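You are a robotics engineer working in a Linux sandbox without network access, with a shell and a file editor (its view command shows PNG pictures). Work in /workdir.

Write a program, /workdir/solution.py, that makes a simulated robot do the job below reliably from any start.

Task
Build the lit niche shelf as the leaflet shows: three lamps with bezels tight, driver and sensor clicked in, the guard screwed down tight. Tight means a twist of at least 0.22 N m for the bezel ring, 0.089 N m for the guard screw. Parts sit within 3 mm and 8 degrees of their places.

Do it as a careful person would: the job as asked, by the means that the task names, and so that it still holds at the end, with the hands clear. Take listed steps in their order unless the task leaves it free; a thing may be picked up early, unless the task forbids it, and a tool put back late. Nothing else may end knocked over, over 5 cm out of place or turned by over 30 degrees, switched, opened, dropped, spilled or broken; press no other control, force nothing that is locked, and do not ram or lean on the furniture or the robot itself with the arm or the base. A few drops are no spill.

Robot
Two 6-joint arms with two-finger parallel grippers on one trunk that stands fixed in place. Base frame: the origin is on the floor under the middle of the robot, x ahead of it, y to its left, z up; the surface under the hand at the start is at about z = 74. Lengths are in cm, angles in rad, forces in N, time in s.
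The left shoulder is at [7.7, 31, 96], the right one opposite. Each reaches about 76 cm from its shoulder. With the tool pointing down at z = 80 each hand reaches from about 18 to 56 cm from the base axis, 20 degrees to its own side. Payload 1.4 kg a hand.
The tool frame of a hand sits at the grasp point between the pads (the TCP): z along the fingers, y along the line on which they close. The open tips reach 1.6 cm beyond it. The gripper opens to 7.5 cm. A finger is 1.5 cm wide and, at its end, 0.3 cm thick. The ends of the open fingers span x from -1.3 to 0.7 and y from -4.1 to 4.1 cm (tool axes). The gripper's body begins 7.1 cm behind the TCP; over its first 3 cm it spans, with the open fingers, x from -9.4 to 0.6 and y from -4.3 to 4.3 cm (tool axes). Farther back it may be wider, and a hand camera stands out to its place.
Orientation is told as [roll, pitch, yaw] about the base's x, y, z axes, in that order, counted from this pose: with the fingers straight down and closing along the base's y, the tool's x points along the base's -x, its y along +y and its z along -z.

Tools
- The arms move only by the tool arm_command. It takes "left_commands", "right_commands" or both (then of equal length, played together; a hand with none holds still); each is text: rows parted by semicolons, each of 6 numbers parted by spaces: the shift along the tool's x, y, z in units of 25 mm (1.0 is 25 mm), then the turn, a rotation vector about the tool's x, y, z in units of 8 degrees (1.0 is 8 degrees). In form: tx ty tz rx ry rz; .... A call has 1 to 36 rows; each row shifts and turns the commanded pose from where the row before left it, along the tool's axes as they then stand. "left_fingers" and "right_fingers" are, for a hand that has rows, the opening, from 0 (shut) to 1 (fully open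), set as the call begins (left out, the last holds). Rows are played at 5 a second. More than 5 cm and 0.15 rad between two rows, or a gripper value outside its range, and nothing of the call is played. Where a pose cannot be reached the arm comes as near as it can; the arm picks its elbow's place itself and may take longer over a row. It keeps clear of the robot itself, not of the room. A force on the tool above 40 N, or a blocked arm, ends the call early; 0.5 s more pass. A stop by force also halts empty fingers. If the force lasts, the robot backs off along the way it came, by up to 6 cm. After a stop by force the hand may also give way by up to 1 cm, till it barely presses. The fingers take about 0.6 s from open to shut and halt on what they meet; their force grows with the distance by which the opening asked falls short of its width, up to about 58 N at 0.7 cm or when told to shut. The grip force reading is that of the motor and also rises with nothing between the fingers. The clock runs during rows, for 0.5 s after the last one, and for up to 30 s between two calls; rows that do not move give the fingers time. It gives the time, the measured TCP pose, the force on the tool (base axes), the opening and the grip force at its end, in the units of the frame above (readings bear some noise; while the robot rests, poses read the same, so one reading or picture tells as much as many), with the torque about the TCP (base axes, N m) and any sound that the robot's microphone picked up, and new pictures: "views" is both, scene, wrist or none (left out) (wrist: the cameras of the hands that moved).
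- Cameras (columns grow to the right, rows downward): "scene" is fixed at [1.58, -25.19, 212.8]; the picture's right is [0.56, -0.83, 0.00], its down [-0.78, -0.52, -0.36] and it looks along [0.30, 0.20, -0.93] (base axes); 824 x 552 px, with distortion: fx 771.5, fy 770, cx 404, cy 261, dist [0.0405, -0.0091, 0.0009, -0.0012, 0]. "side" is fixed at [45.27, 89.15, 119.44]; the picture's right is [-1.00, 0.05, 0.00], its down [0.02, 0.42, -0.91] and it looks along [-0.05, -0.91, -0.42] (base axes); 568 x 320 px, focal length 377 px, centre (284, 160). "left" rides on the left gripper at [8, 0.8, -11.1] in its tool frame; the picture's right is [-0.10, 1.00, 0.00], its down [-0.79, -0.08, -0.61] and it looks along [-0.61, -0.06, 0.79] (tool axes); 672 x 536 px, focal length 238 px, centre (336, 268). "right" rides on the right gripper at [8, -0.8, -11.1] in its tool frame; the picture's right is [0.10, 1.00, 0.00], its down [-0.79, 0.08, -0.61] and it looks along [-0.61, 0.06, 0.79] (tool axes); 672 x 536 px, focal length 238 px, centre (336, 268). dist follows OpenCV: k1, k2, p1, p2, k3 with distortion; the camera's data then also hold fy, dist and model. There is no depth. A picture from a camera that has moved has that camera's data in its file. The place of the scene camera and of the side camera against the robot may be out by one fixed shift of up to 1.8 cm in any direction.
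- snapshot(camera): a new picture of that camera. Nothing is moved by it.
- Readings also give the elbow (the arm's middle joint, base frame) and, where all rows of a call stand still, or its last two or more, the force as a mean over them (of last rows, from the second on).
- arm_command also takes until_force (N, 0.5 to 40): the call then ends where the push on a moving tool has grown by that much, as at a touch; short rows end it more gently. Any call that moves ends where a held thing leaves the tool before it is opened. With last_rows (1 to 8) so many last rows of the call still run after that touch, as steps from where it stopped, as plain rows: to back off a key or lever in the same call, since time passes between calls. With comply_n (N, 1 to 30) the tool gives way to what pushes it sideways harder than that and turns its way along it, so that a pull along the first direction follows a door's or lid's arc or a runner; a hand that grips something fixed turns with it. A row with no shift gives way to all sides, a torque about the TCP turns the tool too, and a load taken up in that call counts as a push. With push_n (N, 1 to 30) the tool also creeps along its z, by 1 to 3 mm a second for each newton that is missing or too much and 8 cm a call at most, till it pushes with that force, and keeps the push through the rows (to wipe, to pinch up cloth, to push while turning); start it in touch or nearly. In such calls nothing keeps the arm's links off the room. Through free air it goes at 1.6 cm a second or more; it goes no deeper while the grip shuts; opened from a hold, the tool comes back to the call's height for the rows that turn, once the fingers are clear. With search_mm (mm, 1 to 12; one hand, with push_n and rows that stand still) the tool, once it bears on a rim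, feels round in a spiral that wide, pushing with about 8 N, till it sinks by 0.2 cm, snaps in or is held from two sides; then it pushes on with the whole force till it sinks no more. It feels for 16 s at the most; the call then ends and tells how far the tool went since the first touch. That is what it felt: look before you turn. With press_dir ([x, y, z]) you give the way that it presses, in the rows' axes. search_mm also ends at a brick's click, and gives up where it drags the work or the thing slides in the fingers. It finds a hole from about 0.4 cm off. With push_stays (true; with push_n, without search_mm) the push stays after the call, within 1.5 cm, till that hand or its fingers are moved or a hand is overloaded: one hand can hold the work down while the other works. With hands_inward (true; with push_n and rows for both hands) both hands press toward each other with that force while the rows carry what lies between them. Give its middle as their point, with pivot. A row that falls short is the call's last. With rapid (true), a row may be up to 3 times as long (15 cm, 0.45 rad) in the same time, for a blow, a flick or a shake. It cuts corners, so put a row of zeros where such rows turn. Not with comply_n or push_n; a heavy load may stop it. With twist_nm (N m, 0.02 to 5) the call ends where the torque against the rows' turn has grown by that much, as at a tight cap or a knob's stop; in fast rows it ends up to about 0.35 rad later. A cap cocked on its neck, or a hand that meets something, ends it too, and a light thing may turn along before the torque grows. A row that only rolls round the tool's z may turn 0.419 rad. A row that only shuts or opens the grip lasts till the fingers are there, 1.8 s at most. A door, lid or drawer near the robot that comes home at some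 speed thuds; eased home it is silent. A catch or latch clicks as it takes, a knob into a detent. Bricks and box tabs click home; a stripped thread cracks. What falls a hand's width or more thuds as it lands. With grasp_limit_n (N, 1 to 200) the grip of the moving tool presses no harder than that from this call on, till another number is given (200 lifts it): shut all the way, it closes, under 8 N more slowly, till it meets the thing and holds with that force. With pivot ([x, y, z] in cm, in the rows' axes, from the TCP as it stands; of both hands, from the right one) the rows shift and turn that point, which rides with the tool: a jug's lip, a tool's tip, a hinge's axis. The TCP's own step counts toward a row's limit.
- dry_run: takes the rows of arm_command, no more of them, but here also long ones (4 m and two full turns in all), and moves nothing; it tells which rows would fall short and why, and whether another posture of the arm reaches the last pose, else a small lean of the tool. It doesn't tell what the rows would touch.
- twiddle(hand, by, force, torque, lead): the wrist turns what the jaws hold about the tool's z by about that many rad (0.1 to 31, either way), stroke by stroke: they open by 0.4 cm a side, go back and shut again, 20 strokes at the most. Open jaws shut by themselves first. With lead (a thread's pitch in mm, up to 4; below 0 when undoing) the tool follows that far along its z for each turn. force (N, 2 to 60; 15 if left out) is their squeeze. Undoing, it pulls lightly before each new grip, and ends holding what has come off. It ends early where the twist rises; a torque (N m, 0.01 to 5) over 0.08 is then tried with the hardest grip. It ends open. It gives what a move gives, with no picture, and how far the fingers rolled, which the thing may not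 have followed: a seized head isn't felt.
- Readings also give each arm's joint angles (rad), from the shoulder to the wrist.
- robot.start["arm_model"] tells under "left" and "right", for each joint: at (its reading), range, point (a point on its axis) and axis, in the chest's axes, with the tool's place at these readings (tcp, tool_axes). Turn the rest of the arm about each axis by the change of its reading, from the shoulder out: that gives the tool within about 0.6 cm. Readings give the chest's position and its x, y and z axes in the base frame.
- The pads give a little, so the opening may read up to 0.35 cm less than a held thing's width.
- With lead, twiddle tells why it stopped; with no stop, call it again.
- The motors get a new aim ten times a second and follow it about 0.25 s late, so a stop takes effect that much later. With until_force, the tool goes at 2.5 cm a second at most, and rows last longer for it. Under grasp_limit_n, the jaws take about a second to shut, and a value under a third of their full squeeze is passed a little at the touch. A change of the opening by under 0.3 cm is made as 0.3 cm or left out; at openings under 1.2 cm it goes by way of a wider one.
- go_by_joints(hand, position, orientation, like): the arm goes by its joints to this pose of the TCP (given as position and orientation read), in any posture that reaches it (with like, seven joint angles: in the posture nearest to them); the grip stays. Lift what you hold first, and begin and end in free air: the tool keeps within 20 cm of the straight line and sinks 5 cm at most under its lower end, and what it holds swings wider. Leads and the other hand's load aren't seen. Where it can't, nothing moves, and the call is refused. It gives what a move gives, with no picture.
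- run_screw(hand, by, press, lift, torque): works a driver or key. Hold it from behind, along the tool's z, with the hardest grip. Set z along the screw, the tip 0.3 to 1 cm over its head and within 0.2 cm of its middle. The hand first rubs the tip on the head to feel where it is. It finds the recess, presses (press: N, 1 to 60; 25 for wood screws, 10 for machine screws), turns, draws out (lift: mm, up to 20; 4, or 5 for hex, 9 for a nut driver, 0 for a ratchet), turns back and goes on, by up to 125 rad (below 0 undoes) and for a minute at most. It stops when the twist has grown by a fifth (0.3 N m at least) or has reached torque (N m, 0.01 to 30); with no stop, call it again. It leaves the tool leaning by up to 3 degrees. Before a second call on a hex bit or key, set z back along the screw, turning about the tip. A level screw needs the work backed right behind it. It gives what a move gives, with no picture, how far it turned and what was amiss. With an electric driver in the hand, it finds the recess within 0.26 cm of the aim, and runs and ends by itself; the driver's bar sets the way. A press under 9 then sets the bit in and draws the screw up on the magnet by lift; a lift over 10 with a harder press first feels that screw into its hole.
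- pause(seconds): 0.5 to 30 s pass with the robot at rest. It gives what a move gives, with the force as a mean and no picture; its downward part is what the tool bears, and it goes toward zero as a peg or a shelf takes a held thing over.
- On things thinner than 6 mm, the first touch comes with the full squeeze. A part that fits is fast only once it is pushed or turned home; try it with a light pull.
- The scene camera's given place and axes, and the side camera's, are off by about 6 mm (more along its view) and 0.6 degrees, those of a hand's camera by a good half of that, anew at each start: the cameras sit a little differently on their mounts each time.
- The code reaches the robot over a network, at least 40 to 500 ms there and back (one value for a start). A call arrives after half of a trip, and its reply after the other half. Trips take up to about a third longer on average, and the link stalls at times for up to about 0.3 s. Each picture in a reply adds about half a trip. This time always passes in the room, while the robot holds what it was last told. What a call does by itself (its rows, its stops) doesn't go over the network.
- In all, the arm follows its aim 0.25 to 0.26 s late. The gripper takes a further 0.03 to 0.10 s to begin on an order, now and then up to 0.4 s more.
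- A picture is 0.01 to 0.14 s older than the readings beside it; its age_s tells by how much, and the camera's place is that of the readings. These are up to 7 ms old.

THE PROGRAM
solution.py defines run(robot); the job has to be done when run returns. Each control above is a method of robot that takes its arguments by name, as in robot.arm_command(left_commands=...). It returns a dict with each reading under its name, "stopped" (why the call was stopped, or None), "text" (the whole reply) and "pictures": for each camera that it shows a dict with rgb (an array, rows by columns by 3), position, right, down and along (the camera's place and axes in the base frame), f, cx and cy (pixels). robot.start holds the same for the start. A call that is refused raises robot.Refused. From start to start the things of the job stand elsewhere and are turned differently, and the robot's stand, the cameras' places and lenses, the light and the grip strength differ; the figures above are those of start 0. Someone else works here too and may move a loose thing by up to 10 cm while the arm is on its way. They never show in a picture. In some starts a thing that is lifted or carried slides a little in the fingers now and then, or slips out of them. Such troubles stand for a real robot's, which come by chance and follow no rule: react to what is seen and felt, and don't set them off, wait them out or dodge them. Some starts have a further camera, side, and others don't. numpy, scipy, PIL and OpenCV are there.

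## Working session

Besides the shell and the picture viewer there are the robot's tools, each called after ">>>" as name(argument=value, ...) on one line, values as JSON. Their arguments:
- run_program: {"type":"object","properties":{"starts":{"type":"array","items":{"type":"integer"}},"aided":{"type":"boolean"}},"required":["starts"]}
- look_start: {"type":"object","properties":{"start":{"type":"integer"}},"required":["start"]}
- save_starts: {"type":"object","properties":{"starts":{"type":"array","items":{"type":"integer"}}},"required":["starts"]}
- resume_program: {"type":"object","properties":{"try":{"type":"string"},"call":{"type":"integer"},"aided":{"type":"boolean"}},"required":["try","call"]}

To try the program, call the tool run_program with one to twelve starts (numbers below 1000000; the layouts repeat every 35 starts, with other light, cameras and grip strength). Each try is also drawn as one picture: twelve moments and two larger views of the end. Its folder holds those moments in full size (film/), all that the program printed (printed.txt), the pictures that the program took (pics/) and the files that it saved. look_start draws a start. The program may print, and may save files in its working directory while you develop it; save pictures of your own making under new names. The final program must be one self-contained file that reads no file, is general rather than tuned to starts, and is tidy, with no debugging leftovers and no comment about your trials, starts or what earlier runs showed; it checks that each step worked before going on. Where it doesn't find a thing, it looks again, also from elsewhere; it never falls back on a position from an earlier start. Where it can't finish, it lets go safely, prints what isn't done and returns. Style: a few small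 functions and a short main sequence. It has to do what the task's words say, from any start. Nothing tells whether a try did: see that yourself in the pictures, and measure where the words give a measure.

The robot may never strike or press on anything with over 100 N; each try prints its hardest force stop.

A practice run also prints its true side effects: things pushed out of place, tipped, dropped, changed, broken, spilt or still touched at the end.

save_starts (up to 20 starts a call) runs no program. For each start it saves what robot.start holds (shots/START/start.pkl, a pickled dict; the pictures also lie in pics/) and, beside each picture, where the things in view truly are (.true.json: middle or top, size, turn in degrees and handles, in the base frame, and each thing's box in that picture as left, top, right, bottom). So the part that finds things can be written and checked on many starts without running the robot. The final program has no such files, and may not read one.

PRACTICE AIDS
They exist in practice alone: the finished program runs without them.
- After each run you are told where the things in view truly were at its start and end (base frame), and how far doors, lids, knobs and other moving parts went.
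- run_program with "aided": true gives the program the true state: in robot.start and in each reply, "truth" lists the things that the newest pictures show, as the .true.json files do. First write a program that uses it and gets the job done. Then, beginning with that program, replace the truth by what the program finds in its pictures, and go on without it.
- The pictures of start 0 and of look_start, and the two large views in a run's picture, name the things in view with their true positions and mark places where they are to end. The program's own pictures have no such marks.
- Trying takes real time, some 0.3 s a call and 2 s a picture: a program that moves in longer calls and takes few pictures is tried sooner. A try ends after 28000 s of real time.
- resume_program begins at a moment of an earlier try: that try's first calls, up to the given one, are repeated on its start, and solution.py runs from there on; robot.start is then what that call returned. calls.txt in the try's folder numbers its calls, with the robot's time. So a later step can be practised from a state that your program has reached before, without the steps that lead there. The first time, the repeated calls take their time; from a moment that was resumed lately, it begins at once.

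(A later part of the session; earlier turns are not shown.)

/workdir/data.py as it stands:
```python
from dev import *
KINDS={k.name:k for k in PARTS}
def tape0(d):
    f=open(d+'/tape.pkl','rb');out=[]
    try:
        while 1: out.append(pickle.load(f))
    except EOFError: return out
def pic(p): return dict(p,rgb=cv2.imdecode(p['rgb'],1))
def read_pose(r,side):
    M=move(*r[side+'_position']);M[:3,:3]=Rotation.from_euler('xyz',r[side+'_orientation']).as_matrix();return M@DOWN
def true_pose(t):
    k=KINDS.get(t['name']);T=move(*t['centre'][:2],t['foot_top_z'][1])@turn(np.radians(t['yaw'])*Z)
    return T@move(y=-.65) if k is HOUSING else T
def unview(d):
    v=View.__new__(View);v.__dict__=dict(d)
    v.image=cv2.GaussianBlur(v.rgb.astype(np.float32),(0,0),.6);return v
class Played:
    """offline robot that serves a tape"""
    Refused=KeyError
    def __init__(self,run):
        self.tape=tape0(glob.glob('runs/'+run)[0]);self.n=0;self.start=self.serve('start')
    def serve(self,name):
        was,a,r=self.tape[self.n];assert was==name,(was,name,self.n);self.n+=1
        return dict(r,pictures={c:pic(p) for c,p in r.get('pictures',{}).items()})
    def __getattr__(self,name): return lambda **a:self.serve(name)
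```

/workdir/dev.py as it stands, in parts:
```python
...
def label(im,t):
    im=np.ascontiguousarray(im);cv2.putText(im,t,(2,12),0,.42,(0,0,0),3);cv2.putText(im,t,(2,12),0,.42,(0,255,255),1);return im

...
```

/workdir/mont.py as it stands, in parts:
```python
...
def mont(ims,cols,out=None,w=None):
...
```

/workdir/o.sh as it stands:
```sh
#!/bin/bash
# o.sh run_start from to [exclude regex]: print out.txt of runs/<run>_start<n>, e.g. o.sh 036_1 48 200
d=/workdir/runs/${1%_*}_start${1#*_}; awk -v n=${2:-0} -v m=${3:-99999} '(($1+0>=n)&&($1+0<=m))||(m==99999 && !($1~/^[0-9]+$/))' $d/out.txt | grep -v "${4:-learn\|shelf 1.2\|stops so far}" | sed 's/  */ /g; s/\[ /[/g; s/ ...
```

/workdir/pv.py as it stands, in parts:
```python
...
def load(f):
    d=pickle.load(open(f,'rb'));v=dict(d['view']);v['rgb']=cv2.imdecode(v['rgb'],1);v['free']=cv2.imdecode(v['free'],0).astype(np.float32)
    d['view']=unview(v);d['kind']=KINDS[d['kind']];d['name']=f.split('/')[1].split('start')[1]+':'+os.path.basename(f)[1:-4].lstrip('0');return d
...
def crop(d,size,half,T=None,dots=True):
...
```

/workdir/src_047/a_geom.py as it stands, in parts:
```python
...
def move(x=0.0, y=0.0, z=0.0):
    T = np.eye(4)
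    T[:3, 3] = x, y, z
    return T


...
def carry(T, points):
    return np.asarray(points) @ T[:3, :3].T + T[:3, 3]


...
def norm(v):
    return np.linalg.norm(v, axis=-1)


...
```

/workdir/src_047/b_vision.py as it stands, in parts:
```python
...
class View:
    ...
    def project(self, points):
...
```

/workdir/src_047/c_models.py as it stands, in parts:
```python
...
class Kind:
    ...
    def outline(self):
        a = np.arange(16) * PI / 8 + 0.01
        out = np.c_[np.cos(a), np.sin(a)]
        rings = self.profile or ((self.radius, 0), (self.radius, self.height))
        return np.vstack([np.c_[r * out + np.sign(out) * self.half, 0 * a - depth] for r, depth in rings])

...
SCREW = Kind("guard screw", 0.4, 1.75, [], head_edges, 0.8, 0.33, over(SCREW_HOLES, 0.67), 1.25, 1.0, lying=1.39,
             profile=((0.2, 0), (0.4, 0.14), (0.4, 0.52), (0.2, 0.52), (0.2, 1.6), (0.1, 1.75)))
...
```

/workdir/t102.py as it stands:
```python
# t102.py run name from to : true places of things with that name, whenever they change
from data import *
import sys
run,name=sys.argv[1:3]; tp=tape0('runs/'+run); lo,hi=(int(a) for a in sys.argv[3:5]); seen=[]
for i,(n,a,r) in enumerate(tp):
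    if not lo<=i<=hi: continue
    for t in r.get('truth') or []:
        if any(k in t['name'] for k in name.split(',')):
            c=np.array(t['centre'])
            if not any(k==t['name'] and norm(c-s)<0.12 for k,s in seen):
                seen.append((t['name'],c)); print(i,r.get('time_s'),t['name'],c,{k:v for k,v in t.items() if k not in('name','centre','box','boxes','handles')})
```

```bash
cd /workdir && ./o.sh 048_53 14 40 'learn\|shelf 1.2\|shelf 9\|stops so far\|rehearse' 170; echo ...; ./o.sh 048_53 135 400 'learn\|shelf 1.2\|shelf 9\|stops so far\|rehearse\|settle\|load 0\|off seat' 170; python3 t102.py 048_start53 'niche shelf' 50 860 | cut -c1-150
```

```text
 17 ## calibrate OK 42
 17 ===== move_shelf at 42 15:02:45 cpu 4
 17 goal [32. -5.3 76.8] -1.5707963267948966 from [35.3 -5.4 76.8] -1.586004702595326
 24 settle guard screw [4.6 4.6 4.6 8.] [35.2 -19.3 74.5]
 24 settle guard screw [625.1 452.1 235.4 211.1] [33.9 -21.4 78.3]
 24 examine guard screw right [34. -23.3 74.5] 0.41 [0.8 2.1 3.6] tilt 80.0
 24 plan guard screw [33.9 -21.4 78.3] tilt 80.0 right direct inf best 4.0 take 0.0 hand tilt 2.0 (array([35.3, -39.3, 75.4]), np.float64(80.0))
 26 track guard screw 0.39 [1.1 -1. 0.7] tilt 80.0
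 26 settle guard screw [0.6 4.6 4.6 8.] [37.3 -21. 74.5]
 28 track guard screw 0.17 [0. 0.1 0.1] tilt 80.0
 28 TROUBLE the guard screw is not where it was
 34 scene shelf 0.8829268292682927
 34 goal [32. -5.3 76.8] -1.5707963267948966 from [35.3 -5.4 76.8] -1.586004702595326
 37 examine guard screw right [34. -23.3 74.5] 0.26 [-2.4 2. 0.6] tilt 80.0
 37 plan shelf [35.3 -5.4 76.8] tilt 0.0 right direct 0.0 best 0.0 take 0.0 hand tilt 0.0 None
...
 136 examine guard screw right [38.2 -20.9 74.3] 0.24 [-0. -0. -0.] tilt 80.0
 138 examine guard screw right [66.2 -35.9 73.6] 0.09 [-2.4 2.2 0.6] tilt 80.0
 142 examine guard screw right [51.9 -50.2 73.6] 0.06 [1.8 -2.8 0.7] tilt 80.0
 146 examine guard screw left [35.9 66.1 73.6] 0.07 [0.2 2.4 0.7] tilt 80.0
 150 examine guard screw left [29.7 34.8 74.5] 0.14 [-1. -1.4 0.7] tilt 80.0
 152 examine guard screw left [30. 25.7 74.5] 0.1 [-1.1 0.5 0.8] tilt 80.0
 156 examine guard screw left [74.9 3.9 73.6] 0.27 [3.2 1.7 0.7] tilt 80.0
 158 examine guard screw left [30.5 16.6 74.5] 0.21 [-3.1 0.5 1.1] tilt 180.0
 162 examine guard screw left [74.4 1.6 73.6] 0.32 [-7.2 2.2 2.3] tilt 80.0
 164 examine guard screw left [38.8 31.8 74.5] 0.28 [-2.6 1.3 0.7] tilt 80.0
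 166 examine guard screw left [22.1 21.7 74.5] 0.15 [-0.2 3.3 0.6] tilt 80.0
 168 examine guard screw left [21.9 29. 74.5] 0.18 [-0.1 -2.8 0.7] tilt 80.0
 172 examine guard screw right [37.1 -10. 76.4] 0.03 [0.9 -0. 1.3] tilt 180.0
 174 examine guard screw right [33.6 -5.3 76.4] 0.1 [-2.2 -0.7 0.7] tilt 80.0
 178 examine guard screw right [33.6 -15. 76.4] 0.45 [3. -1.1 -0.7] tilt 0.0
 178 plan guard screw [36.7 -16.2 76.6] tilt 0.0 right direct 24.9 best 24.9 take 22.9 hand tilt 24.0 None
 178 shove right [36.1 -15.9 78.1] [6.7 -0.9 0.] 2.7 tilt 0.0 lean 0.0
 181 shove down [0.3 0.5 8.4]
 182 shove end 0 [-33.9 5.9 -0.3] [-5.5, 0.8, 2.8]
 183 shove end 3.4 [-4.5 3.3 -0.6] [-6.4, 1.0, 4.4]
 189 examine guard screw right [41. -16.7 75.7] 0.17 [2.1 2.3 -1.4] tilt 80.0
 193 examine guard screw right [37.7 -16.3 75.7] 0.24 [-1.6 0.1 2.] tilt 180.0
 197 examine guard screw right [41. -10.1 73.6] 0.51 [-3.1 1.5 3.5] tilt 80.0
 197 plan guard screw [38. -9.4 77.3] tilt 80.0 right direct 4.5 best 4.5 take 3.0 hand tilt 50.0 None
 199 track guard screw 0.62 [-0.6 -0.2 -0.6] tilt 80.0
 201 track guard screw 0.58 [-0.2 -0.1 0.] tilt 80.0
 205 touch [0.9 -3.2 3.] [5.2 4.1 0.7]
 206 touch [0. -0. 0.] [0.4 2.8 0.5]
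 207 touch [0. -0.2 0.1] [1.5 0.3 0.6]
 208 shut 0.0 0.1
 208 TROUBLE the fingers did not get the guard screw
 214 scene shelf 0.2517985611510791
 214 scene shelf 0.7949640287769785
 233 examine guard screw right [37.4 -9.3 77.2] 0.07 [0.4 -0. -0.] tilt 80.0
 237 examine guard screw right [41. -16.7 75.7] 0.36 [0.3 0.2 1.4] tilt 80.0
 240 examine guard screw right [37.7 -16.3 75.7] 0.19 [-2.7 -0.5 1.4] tilt 80.0
 244 examine guard screw right [66.2 -35.9 73.6] 0.03 [-1.1 0.1 1.3] tilt 80.0
 248 examine guard screw right [51.9 -50.2 73.6] 0.52 [-0.6 -0.2 0.8] tilt 80.0
 251 track driver guard 0.95 [0. 0.1 -0.] tilt 0.0
 251 check driver guard [0. 0.9 0.] -0.04243328963013937 [0.2 0.2 0.5]
 251 plan guard screw [51.9 -49.7 74.6] tilt 80.0 right direct inf best 11.4 take 2.0 hand tilt 28.0 (array([48.2, -8.6, 74.5]), np.float64(80.0))
 253 track guard screw 0.54 [0.2 0. 0.3] tilt 80.0
 255 track guard screw 0.59 [-0.1 0. -0.1] tilt 80.0
 259 touch [-2.3 -2.8 4.1] [3.9 2.4 -0.1]
 260 touch [-0.2 -0.2 0.3] [1.1 0.3 -0.1]
 264 shut 0.8 39.5
 277 examine guard screw right [48.4 -9.4 74.4] 0.64 [0.1 -0. -0.2] tilt 80.0
 277 plan guard screw [48.6 -8.6 74.4] tilt 80.0 left direct 4.5 best 4.5 take 3.1 hand tilt 50.0 None
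 281 track guard screw 0.51 [0. -0. 0.2] tilt 80.0
 283 track guard screw 0.53 [0. 0. -0.] tilt 80.0
 287 touch [-0.1 -1. -0.8] [0.3 0.6 0.4]
 291 shut 0.8 39.2
 308 track guard screw 0.7 [0.1 0. 0.] tilt 0.0
 308 check guard screw [0.9 0.1 0.] 0.09312383642210875 [-0. -0. -0.]
 308 ## screw0 OK 435
 308 ===== screw1 at 748 15:12:51 cpu 67
 313 examine guard screw right [37.4 -9.3 77.2] 0.08 [0.4 0.2 -0.] tilt 80.0
 317 examine guard screw right [41. -16.7 75.7] 0.36 [0.3 0.2 1.3] tilt 80.0
 320 examine guard screw right [37.7 -16.3 75.7] 0.18 [-2.7 -0.4 1.4] tilt 80.0
 324 examine guard screw right [66.2 -35.9 73.6] 0.3 [-1.8 -0.1 1.1] tilt 0.0
 328 examine guard screw left [35.9 66.1 73.6] 0.07 [2.3 -0.5 1.3] tilt 0.0
 332 examine guard screw left [29.7 34.8 74.5] 0.14 [2.3 -0.5 1.1] tilt 80.0
 334 examine guard screw left [30. 25.7 74.5] 0.16 [-3.1 1.2 0.6] tilt 80.0
 338 examine guard screw left [74.9 3.9 73.6] 0.35 [-3.3 0.7 2.] tilt 80.0
 340 examine guard screw left [30.5 16.6 74.5] 0.19 [-3.4 0.4 0.9] tilt 180.0
 342 examine guard screw left [67. 2.4 73.6] 0.06 [2.8 -0.9 1.] tilt 80.0
 346 examine guard screw left [74.4 1.6 73.6] 0.25 [-0.7 0.4 0.7] tilt 80.0
 350 examine guard screw right [81.8 -21.3 73.6] 0.03 [-1.5 -3.1 0.8] tilt 80.0
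 354 examine guard screw left [38.8 31.8 74.5] 0.3 [-2.8 1.5 0.8] tilt 80.0
 356 examine guard screw left [21.9 29. 74.5] 0.18 [0. -2.6 0.7] tilt 80.0
 360 examine guard screw right [36.9 -6.3 76.4] 0.1 [-1.6 1.4 1.2] tilt 180.0
 365 examine guard screw right [38.6 -16. 76.4] 0.44 [3.2 -0.5 -0.7] tilt 0.0
 365 plan guard screw [42.1 -16.4 77.2] tilt 80.0 right direct inf best 8.6 take 0.0 hand tilt 4.0 (array([48. , -8.1, 74.5]), np.float64(80.0))
 367 track guard screw 0.57 [-0.2 -0.1 -0.2] tilt 80.0
 369 track guard screw 0.51 [-0.1 0.2 0.] tilt 80.0
 373 touch [-1.5 -0.4 3.] [2. 0.3 -1.4]
 374 shut 0.0 17.4
 374 TROUBLE the fingers did not get the guard screw
 380 scene shelf 0.21942446043165467
 380 scene shelf 0.46402877697841727
 382 shelf 3 211 0.44
 382 TROUBLE in recovery the shelf is not where it was
 388 scene shelf 0.4676258992805755
 388 scene shelf 0.4748201438848921
 391 examine guard screw right [40.9 -16.7 77.2] 0.07 [-3. 3.6 0.5] tilt 0.0
 395 examine guard screw right [37.4 -9.3 77.2] 0.23 [-4.5 -1.7 -0.] tilt 80.0
 399 examine guard screw right [66.2 -35.9 73.6] 0.11 [1.4 -1.6 0.7] tilt 80.0
50 119.5 niche shelf [31.9 -5.2 75.4] {'size': [30.0, 17.0, 2.8], 'yaw': -90.0, 'tilt': 0, 'foot_top_z': [74.0, 76.8]}
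182 440.2 niche shelf [33.4 -5.8 75.4] {'size': [30.0, 17.0, 2.8], 'yaw': -86.0, 'tilt': 0, 'foot_top_z': [74.0, 76.8]}
183 443.9 niche shelf [35.3 -6.5 75.4] {'size': [30.0, 17.0, 2.8], 'yaw': -81.0, 'tilt': 0, 'foot_top_z': [74.0, 76.8]}
376 929.8 niche shelf [35.1 -7.1 76.4] {'size': [30.0, 17.0, 2.8], 'yaw': -82.0, 'tilt': 4, 'foot_top_z': [74.0, 78.7]}
377 930.6 niche shelf [35.2 -7.4 77.1] {'size': [30.0, 17.0, 2.8], 'yaw': -83.0, 'tilt': 7, 'foot_top_z': [74.0, 80.2]}
378 934.2 niche shelf [ 36.5 -18.9  77.2] {'size': [30.0, 17.0, 2.8], 'yaw': -96.0, 'tilt': 8, 'foot_top_z': [74.0, 80.4]}
660 1619.0 niche shelf [ 36.6 -18.9  77.3] {'size': [30.0, 17.0, 2.8], 'yaw': -96.0, 'tilt': 8, 'foot_top_z': [74.4, 80.3]}
851 2089.5 niche shelf [ 36.7 -18.9  77.2] {'size': [30.0, 17.0, 2.8], 'yaw': -96.0, 'tilt': 8, 'foot_top_z': [74.0, 80.4]}
```

```bash
cd /workdir && ./o.sh 048_53 399 740 'learn\|shelf 1.2\|shelf 9\|stops so far\|rehearse\|settle\|load 0\|off seat' 120 | awk '/examine/{ if ($(NF-5)+0<0.35 && $0 !~ /0\.[4-9][0-9]* \[/) next} {print}' | head -40; ls runs/048_start53 | sed -n '1,400p' | grep 'p01[3-9]\|p02[0-5]' | tr '\n' ' '; cat pv.py; cat src/e_scene.py
```

```text
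 419 examine guard screw left [74.4 1.6 73.6] 0.4 [12.7 -5.3 -2.6] tilt 80.0
 583 examine guard screw right [40.3 -30.5 76.4] 0.4 [0.1 0.6 0.7] tilt 80.0
 593 examine guard screw right [45.6 -24.1 74.5] 0.4 [-0.7 0.1 4.] tilt 80.0
 603 examine guard screw right [44.7 -7.8 76.4] 0.71 [-1.8 -1.2 1.4] tilt 0.0
 613 examine guard screw left [43.5 26.8 74.5] 0.38 [0.9 0.1 4.5] tilt 80.0
 641 examine guard screw right [40.8 -29.1 76.4] 0.37 [-0.4 -1.3 0.8] tilt 80.0
 665 examine guard screw right [34.8 -43.5 74.5] 0.4 [-2.8 -3.1 3.3] tilt 180.0
 677 examine guard screw right [39.3 -30.3 76.4] 0.39 [1.1 0.2 0.8] tilt 80.0
 686 plan guard screw [45. -23.1 78.7] tilt 80.0 right direct inf best 8.6 take 0.1 hand tilt 2.0 (array([35.6, -37.7, 7
 688 track guard screw 0.24 [1. 1. 0.8] tilt 80.0
 688 TROUBLE the guard screw is not where it was
 694 scene shelf 0.4712230215827338
 694 scene shelf 0.4784172661870504
 710 examine guard screw right [66.2 -35.9 73.6] 0.38 [-0.5 -0.3 0.8] tilt 80.0
p0131_check_guard.pkl p0136_examine_screw.pkl p0138_examine_screw.pkl p0140_examine_screw.pkl p0142_examine_screw.pkl p0146_examine_screw.pkl p0148_examine_screw.pkl p0150_examine_screw.pkl p0152_examine_screw.pkl p0154_examine_screw.pkl p0156_examine_screw.pkl p0158_examine_screw.pkl p0160_examine_screw.pkl p0162_examine_screw.pkl p0164_examine_screw.pkl p0166_examine_screw.pkl p0168_examine_screw.pkl p0172_examine_screw.pkl p0174_examine_screw.pkl p0176_examine_screw.pkl p0178_examine_screw.pkl p0189_examine_screw.pkl p0191_examine_screw.pkl p0193_examine_screw.pkl p0195_examine_screw.pkl p0197_examine_screw.pkl p0199_high_screw.pkl p0201_high_screw.pkl p0233_examine_screw.pkl p0235_examine_screw.pkl p0237_examine_screw.pkl p0240_examine_screw.pkl p0242_examine_screw.pkl p0244_examine_screw.pkl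 p0246_examine_screw.pkl p0248_examine_screw.pkl p0251_check_guard.pkl p0253_high_screw.pkl p0255_high_screw.pkl # pv.py runprefix pattern[,pattern] cols size [half-window px] : crops round the part of the kept pictures
from data import *
import os
KINDS['shelf']=SHELF
def load(f):
    d=pickle.load(open(f,'rb'));v=dict(d['view']);v['rgb']=cv2.imdecode(v['rgb'],1);v['free']=cv2.imdecode(v['free'],0).astype(np.float32)
    d['view']=unview(v);d['kind']=KINDS[d['kind']];d['name']=f.split('/')[1].split('start')[1]+':'+os.path.basename(f)[1:-4].lstrip('0');return d
def files(run,pats): return sorted(f for p in pats.split(',') for f in glob.glob(f'runs/{run}/p*{p}*.pkl'))
def crop(d,size,half,T=None,dots=True):
    v=d['view'];T=d['pose'] if T is None else T;u=v.project(carry(T,-d['kind'].height/3*Z)).astype(int);u=np.clip(u,0,[671,535])
    c=np.pad(v.rgb,((half,half),(half,half),(0,0)))[u[1]:u[1]+2*half,u[0]:u[0]+2*half,::-1];k=size/2/half
    im=cv2.resize(c,None,fx=k,fy=k,interpolation=cv2.INTER_CUBIC);px=lambda P:((v.project(carry(T,P))-u+half+.5)*k*16-8).astype(np.int32)
    if dots and d['kind'] is SCREW:
        for pts in np.split(SCREW.outline(),2): cv2.polylines(im,[cv2.convexHull(px(pts))],True,(0,255,0),1,cv2.LINE_AA,4)
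    elif dots:
        for p in px(d['kind'].edges(carry(inv(T),v.eye))[:,:3]): cv2.circle(im,tuple(map(int,p)),12,(0,255,0),-1,cv2.LINE_AA,4)
    return label(im,d['name'])
def true_of(d,kind=None,near=None):
    kind=kind or d['kind'];near=d['pose'][:3,3] if near is None else near
    ts=[t for t in d['truth'] or [] if t['name'].endswith(kind.name)]
    return min(ts,key=lambda t:norm(np.array(t['centre'])-near)) if ts else None
if __name__=='__main__':
    a=sys.argv;mont([crop(load(f),int(a[4]),int(a[5]) if len(a)>5 else 70,dots=len(a)<7) for f in files(a[1],a[2])],int(a[3]),'v/a.png')


# ---------------------------------------------------------------- the table as the scene camera shows it

CELL = 0.25
GRID = np.stack(np.meshgrid(np.arange(8, 86, CELL), np.arange(-68, 68, CELL), indexing="ij"), -1)
FROM_SHOULDER = norm(abs(GRID) - [6, 30])
TRAY, TRAY_TOP, TRAYS_APART = (14.65, 12.85), TABLE + 0.9, 63
# The wooden holders on the left and the right tray: middle of the top, half sides, radius.
SENSOR_CUP, SCREW_BLOCK = (-1.5, -8.1, 1.2), (11.4, -9.2, 0.5)
HOLDERS = ([((-9.2, y, 1.5), (0, 0), 3.1) for y in (-9, 0, 9)] + [((1.3, y, 0.9), (1.2, 1.7), 0) for y in (-9, 0, 9)],
           [((-1.8, y, 0.9), (2.2, 0.4), 0) for y in (3.3, 8.7)]
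           + [(SENSOR_CUP, (0, 0), 1.3), (SCREW_BLOCK, (1.15, 2.9), 0)])


def level(z, points=GRID):
    return np.concatenate([points, np.full(points.shape[:-1] + (1,), z)], -1)


def cells(points):
    """Column and row of the grid for these points."""
    return (points[..., 1::-1] - GRID[0, 0, ::-1]) / CELL


def disc(radius):
    return cv2.getStructuringElement(cv2.MORPH_ELLIPSE, (2 * round(radius / CELL) + 1,) * 2)


def tone(rgb, wood):
    """Lightness, blueness and greenness over those of the table's wood."""
    r, g, b = np.moveaxis(np.log((rgb + 8) / (wood + 8)), -1, 0)
    return np.stack([g, b - r, g - (r + b) / 2], -1).astype(np.float32)


def likeness(tones, colour):
    return np.exp(-(((tones[..., :2] - colour[:2]) / colour[2:]) ** 2).sum(-1)).astype(np.float32)


def peaks(scores, apart, least, most):
    """Row and column of the highest places that lie this many cells apart, best first."""
    scores, found = scores.copy(), []
    while len(found) < most and scores.max() > least:
        found.append(np.unravel_index(np.argmax(scores), scores.shape))
        cv2.circle(scores, (int(found[-1][1]), int(found[-1][0])), int(apart), 0, -1)
    return found


def on_level(view, point, z):
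    """Where the line of sight through this point meets a height."""
    return view.eye + (point - view.eye) * (z - view.eye[2]) / (point[2] - view.eye[2])


def tray_scores(lightness, shown, yaw):
    """How well a tray with this turn fits each cell, by the step or the thin shadow along its edges."""
    spin = cv2.getRotationMatrix2D(cells(np.array([45.0, 0])).tolist(), -np.degrees(yaw), 1)
    turned, shown = (cv2.warpAffine(image, spin, image.shape[::-1]) for image in (lightness, shown))
    n, m, score = round(TRAY[0] / CELL), round(TRAY[1] / CELL), 0
    for axis, along, off in ((0, (2 * m, 1), n), (1, (1, 2 * n), m)):
        for way in (-1, 1):
            inside, outside = np.roll(turned, 2 * way, axis), np.roll(turned, -2 * way, axis)
            line_like = np.clip(np.minimum(inside, outside) - turned, -0.02, 0.06)
            step_like = np.clip(outside - inside, -0.02, 0.1)
            score = score + np.roll(cv2.blur((line_like + 0.3 * step_like) * shown, along), -way * off, axis)
    return cv2.warpAffine(score, cv2.invertAffineTransform(spin), score.shape[::-1])


class Scene:
    """One picture, laid flat over the table."""
    LEVEL = 76.6

    def __init__(self, view):
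        self.view = view
        pixels = view.project(level(self.LEVEL))
        rgb, self.free = sample(view.image, pixels), sample(view.free, pixels) > 0.9
        warm = self.free & (gap(move(52), (17, 55), GRID) == 0) & (abs(rgb[..., 2] / (rgb[..., 0] + 1) - 0.68) < 0.14)
        self.wood = np.median(rgb[warm & (rgb[..., 1] > np.percentile(rgb[warm, 1], 25))], 0)
        self.tones = tone(rgb, self.wood)

    def clutter(self):
        """Where something other than wood stands."""
        odd = ((self.tones[..., 1] > 0.2) | (self.tones[..., 0] < -0.7)) & self.free
        return cv2.morphologyEx(odd.astype(np.uint8), cv2.MORPH_OPEN, disc(0.75))

    def specks(self):
        """How much each cell looks like a small bit of metal that lies alone on wood."""
        around = [(cv2.medianBlur(np.clip(100 * self.tones[..., k] + 128, 0, 255).astype(np.uint8), 13) - 128.0) / 100
                  for k in (0, 1)]
        lighter, bluer = self.tones[..., 0] - around[0], self.tones[..., 1] - np.maximum(around[1], -0.03)
        metal = cv2.GaussianBlur(np.maximum(bluer, 0) + 0.25 * abs(lighter) * (bluer > 0.02), (0, 0), 1.2)
        ring = cv2.circle(np.zeros((19, 19)), (9, 9), 6, 1, 2)
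        bare = cv2.erode((self.free & (self.clutter() == 0) & (around[0] > -0.65)).astype(np.uint8), disc(1.0))
        return (metal - 3 * cv2.filter2D(metal, -1, ring / ring.sum())) * bare

    def spots(self, kind, most, where=True, looks=None):
        """Poses where the colours are those of this kind of thing, with their scores, best first."""
        if kind is SCREW:
            scores = 6 * self.specks() * where
            return [(scores[at], move(*GRID[at], self.LEVEL)) for at in peaks(scores, 1.0 / CELL, 0.2, most)]
        size = max(kind.half) + kind.radius + 2
        local = np.stack(np.meshgrid(span(size, CELL), span(size, CELL), indexing="ij"), -1)
        yaws = np.arange(0, PI, 0.08) if any(kind.half) else [0.0]
        maps = [(likeness(self.tones, colour) * self.free, inner, outer) for colour, inner, outer in looks or kind.looks]
        scores = np.ones((len(yaws),) + self.free.shape, np.float32)
        for score, yaw in zip(scores, yaws):
            distance = gap(turn(yaw * Z), kind.half, local)
            for like, inner, outer in maps:
                zone = ((distance >= inner) & (distance <= outer)).astype(np.float32)
                seen = cv2.filter2D(self.free.astype(np.float32), -1, zone / zone.sum())
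                score *= np.maximum(cv2.filter2D(like, -1, zone / zone.sum()), 0) / np.maximum(seen, 0.7)
        best = scores.max(0) ** (1 / len(maps)) * where
        return [(best[at], move(*GRID[at], self.LEVEL) @ turn(yaws[np.argmax(scores[:, at[0], at[1]])] * Z))
                for at in peaks(best, (1.5 * kind.radius + 1.2 * max(kind.half)) / CELL, 0.15, most)]

    def search(self, edges, poses, blur, spread):
        """The best fit of a flat model near the best of these poses."""
        scores = np.concatenate([edge_scores(self.view, edges, some, blur) for some in np.array_split(poses, 20)])
        best = poses[np.argmax(scores)]
        return Fit(self.view, lambda eye: edges, best, [spread, spread, 0.01, 1e-4, 1e-4, 0.03], (3, 2, 2))

    def shelf(self, model, last=None):
        """The shelf's pose, for a model of its edges: where it was seen last, or wherever its colour shows."""
        spots = [T @ turn(a * Z) @ move(z=SHELF_TOP - self.LEVEL) for _, T in self.spots(SHELF, 1) for a in (0, PI)]
        for guesses in filter(len, ([last] * (last is not None), spots)):
            poses = [shifted(T @ turn(a * Z), span(2.4, 0.3), span(2.4, 0.3)) for T in guesses for a in span(0.16, 0.04)]
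            fit = self.search(model(1000 * Z)[::2], np.concatenate(poses), 1.5, 1.0)
            trace("scene shelf", fit.share)
            if fit.share > (0.45 if guesses is spots else 0.55):
                return fit.pose
        raise Trouble("the shelf is not in sight")

    def table_edge(self):
        """A pose on the table's near edge, with x pointing over the table."""
        poses = np.concatenate([shifted(move(25, 0, TABLE) @ turn(a * Z), span(14, 0.4), [0]) for a in span(0.075, 0.015)])
        strips = [np.c_[np.full(56, x), span(55, 2)[:56], np.zeros(56)] for x in (-2, -0.6, 0.6, 2)]
        pixels = self.view.project(np.array([carry_all(poses, strip) for strip in strips]))
        wooden = likeness(tone(sample(self.view.image, pixels), self.wood), TABLE_WOOD)
        rise = (wooden[2:].mean(0) - wooden[:2].mean(0)) * (sample(self.view.free, pixels).min(0) > 0.9)
        return poses[np.argmax(rise.sum(1))]

    def trays(self, edge, shelf):
        """The two trays, which stand left and right of the shelf behind the table's edge."""
        pixels, yaws = self.view.project(level(TRAY_TOP)), span(0.14, 0.0175)
        lightness = tone(sample(self.view.image, pixels), self.wood)[..., 0]
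        shown = (sample(self.view.free, pixels) > 0.9) & (gap(shelf, SHELF.half, GRID) > 2.0)
        scores = np.array([tray_scores(lightness, cv2.erode(shown.astype(np.uint8), disc(0.5)), yaw) for yaw in yaws])
        best = scores.max(0) + (gap(edge @ move(TRAY[0] + 7), (4, 50), GRID) == 0)
        with_partner = best + np.roll(cv2.dilate(best, np.ones((round(8 / CELL),) * 2)), round(TRAYS_APART / CELL), 1)
        left = peaks(with_partner * (GRID[..., 1] > 10), 1, 0, 1)[0]
        right = peaks(best * (gap(move(*GRID[left]) @ move(y=-TRAYS_APART), (4, 4), GRID) == 0), 1, 0, 1)[0]
        return [move(*GRID[at], TRAY_TOP) @ turn(yaws[np.argmax(scores[:, at[0], at[1]])] * Z) for at in (left, right)]
```

```bash
cd /workdir && cat > t118.py <<'E'
# t118.py run calls x y [half]: crops round a base-frame point in kept pictures
from pv import *
a=sys.argv; ims=[]
for spec in a[1:]:
    run,calls,pt=spec.split(':'); r,s=run.split('_'); P=np.array(pt.split(','),float)
    for c in calls.split(','):
        d=load(glob.glob(f'runs/{r}_start{s}/p{int(c):04d}_*')[0]); v=d['view']; T=d['pose']; d['pose']=move(*P)
        half=70; u=np.clip(v.project(P).astype(int),0,[671,535]); im=crop(dict(d,pose=move(*P+0.58*Z)),280,half,dots=False)
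        k=2.0
        for pts in np.split(SCREW.outline(),2): cv2.polylines(im,[cv2.convexHull(((v.project(carry(T,pts))-u+half+.5)*k*16-8).astype(np.int32))],True,(0,255,0),1,cv2.LINE_AA,4)
        ims.append(label(im,'\n'*0+' '*22+'d%.0f'%norm(v.eye-P)))
mont(ims,4,'v/a.png')
E
rm -f v/a.png; python3 t118.py 048_53:138,244,324,710:66.2,-35.9,74 048_53:142,246,248:51.9,-50,74 048_53:178:36.7,-16.2,77
```

```text
(no output)
```

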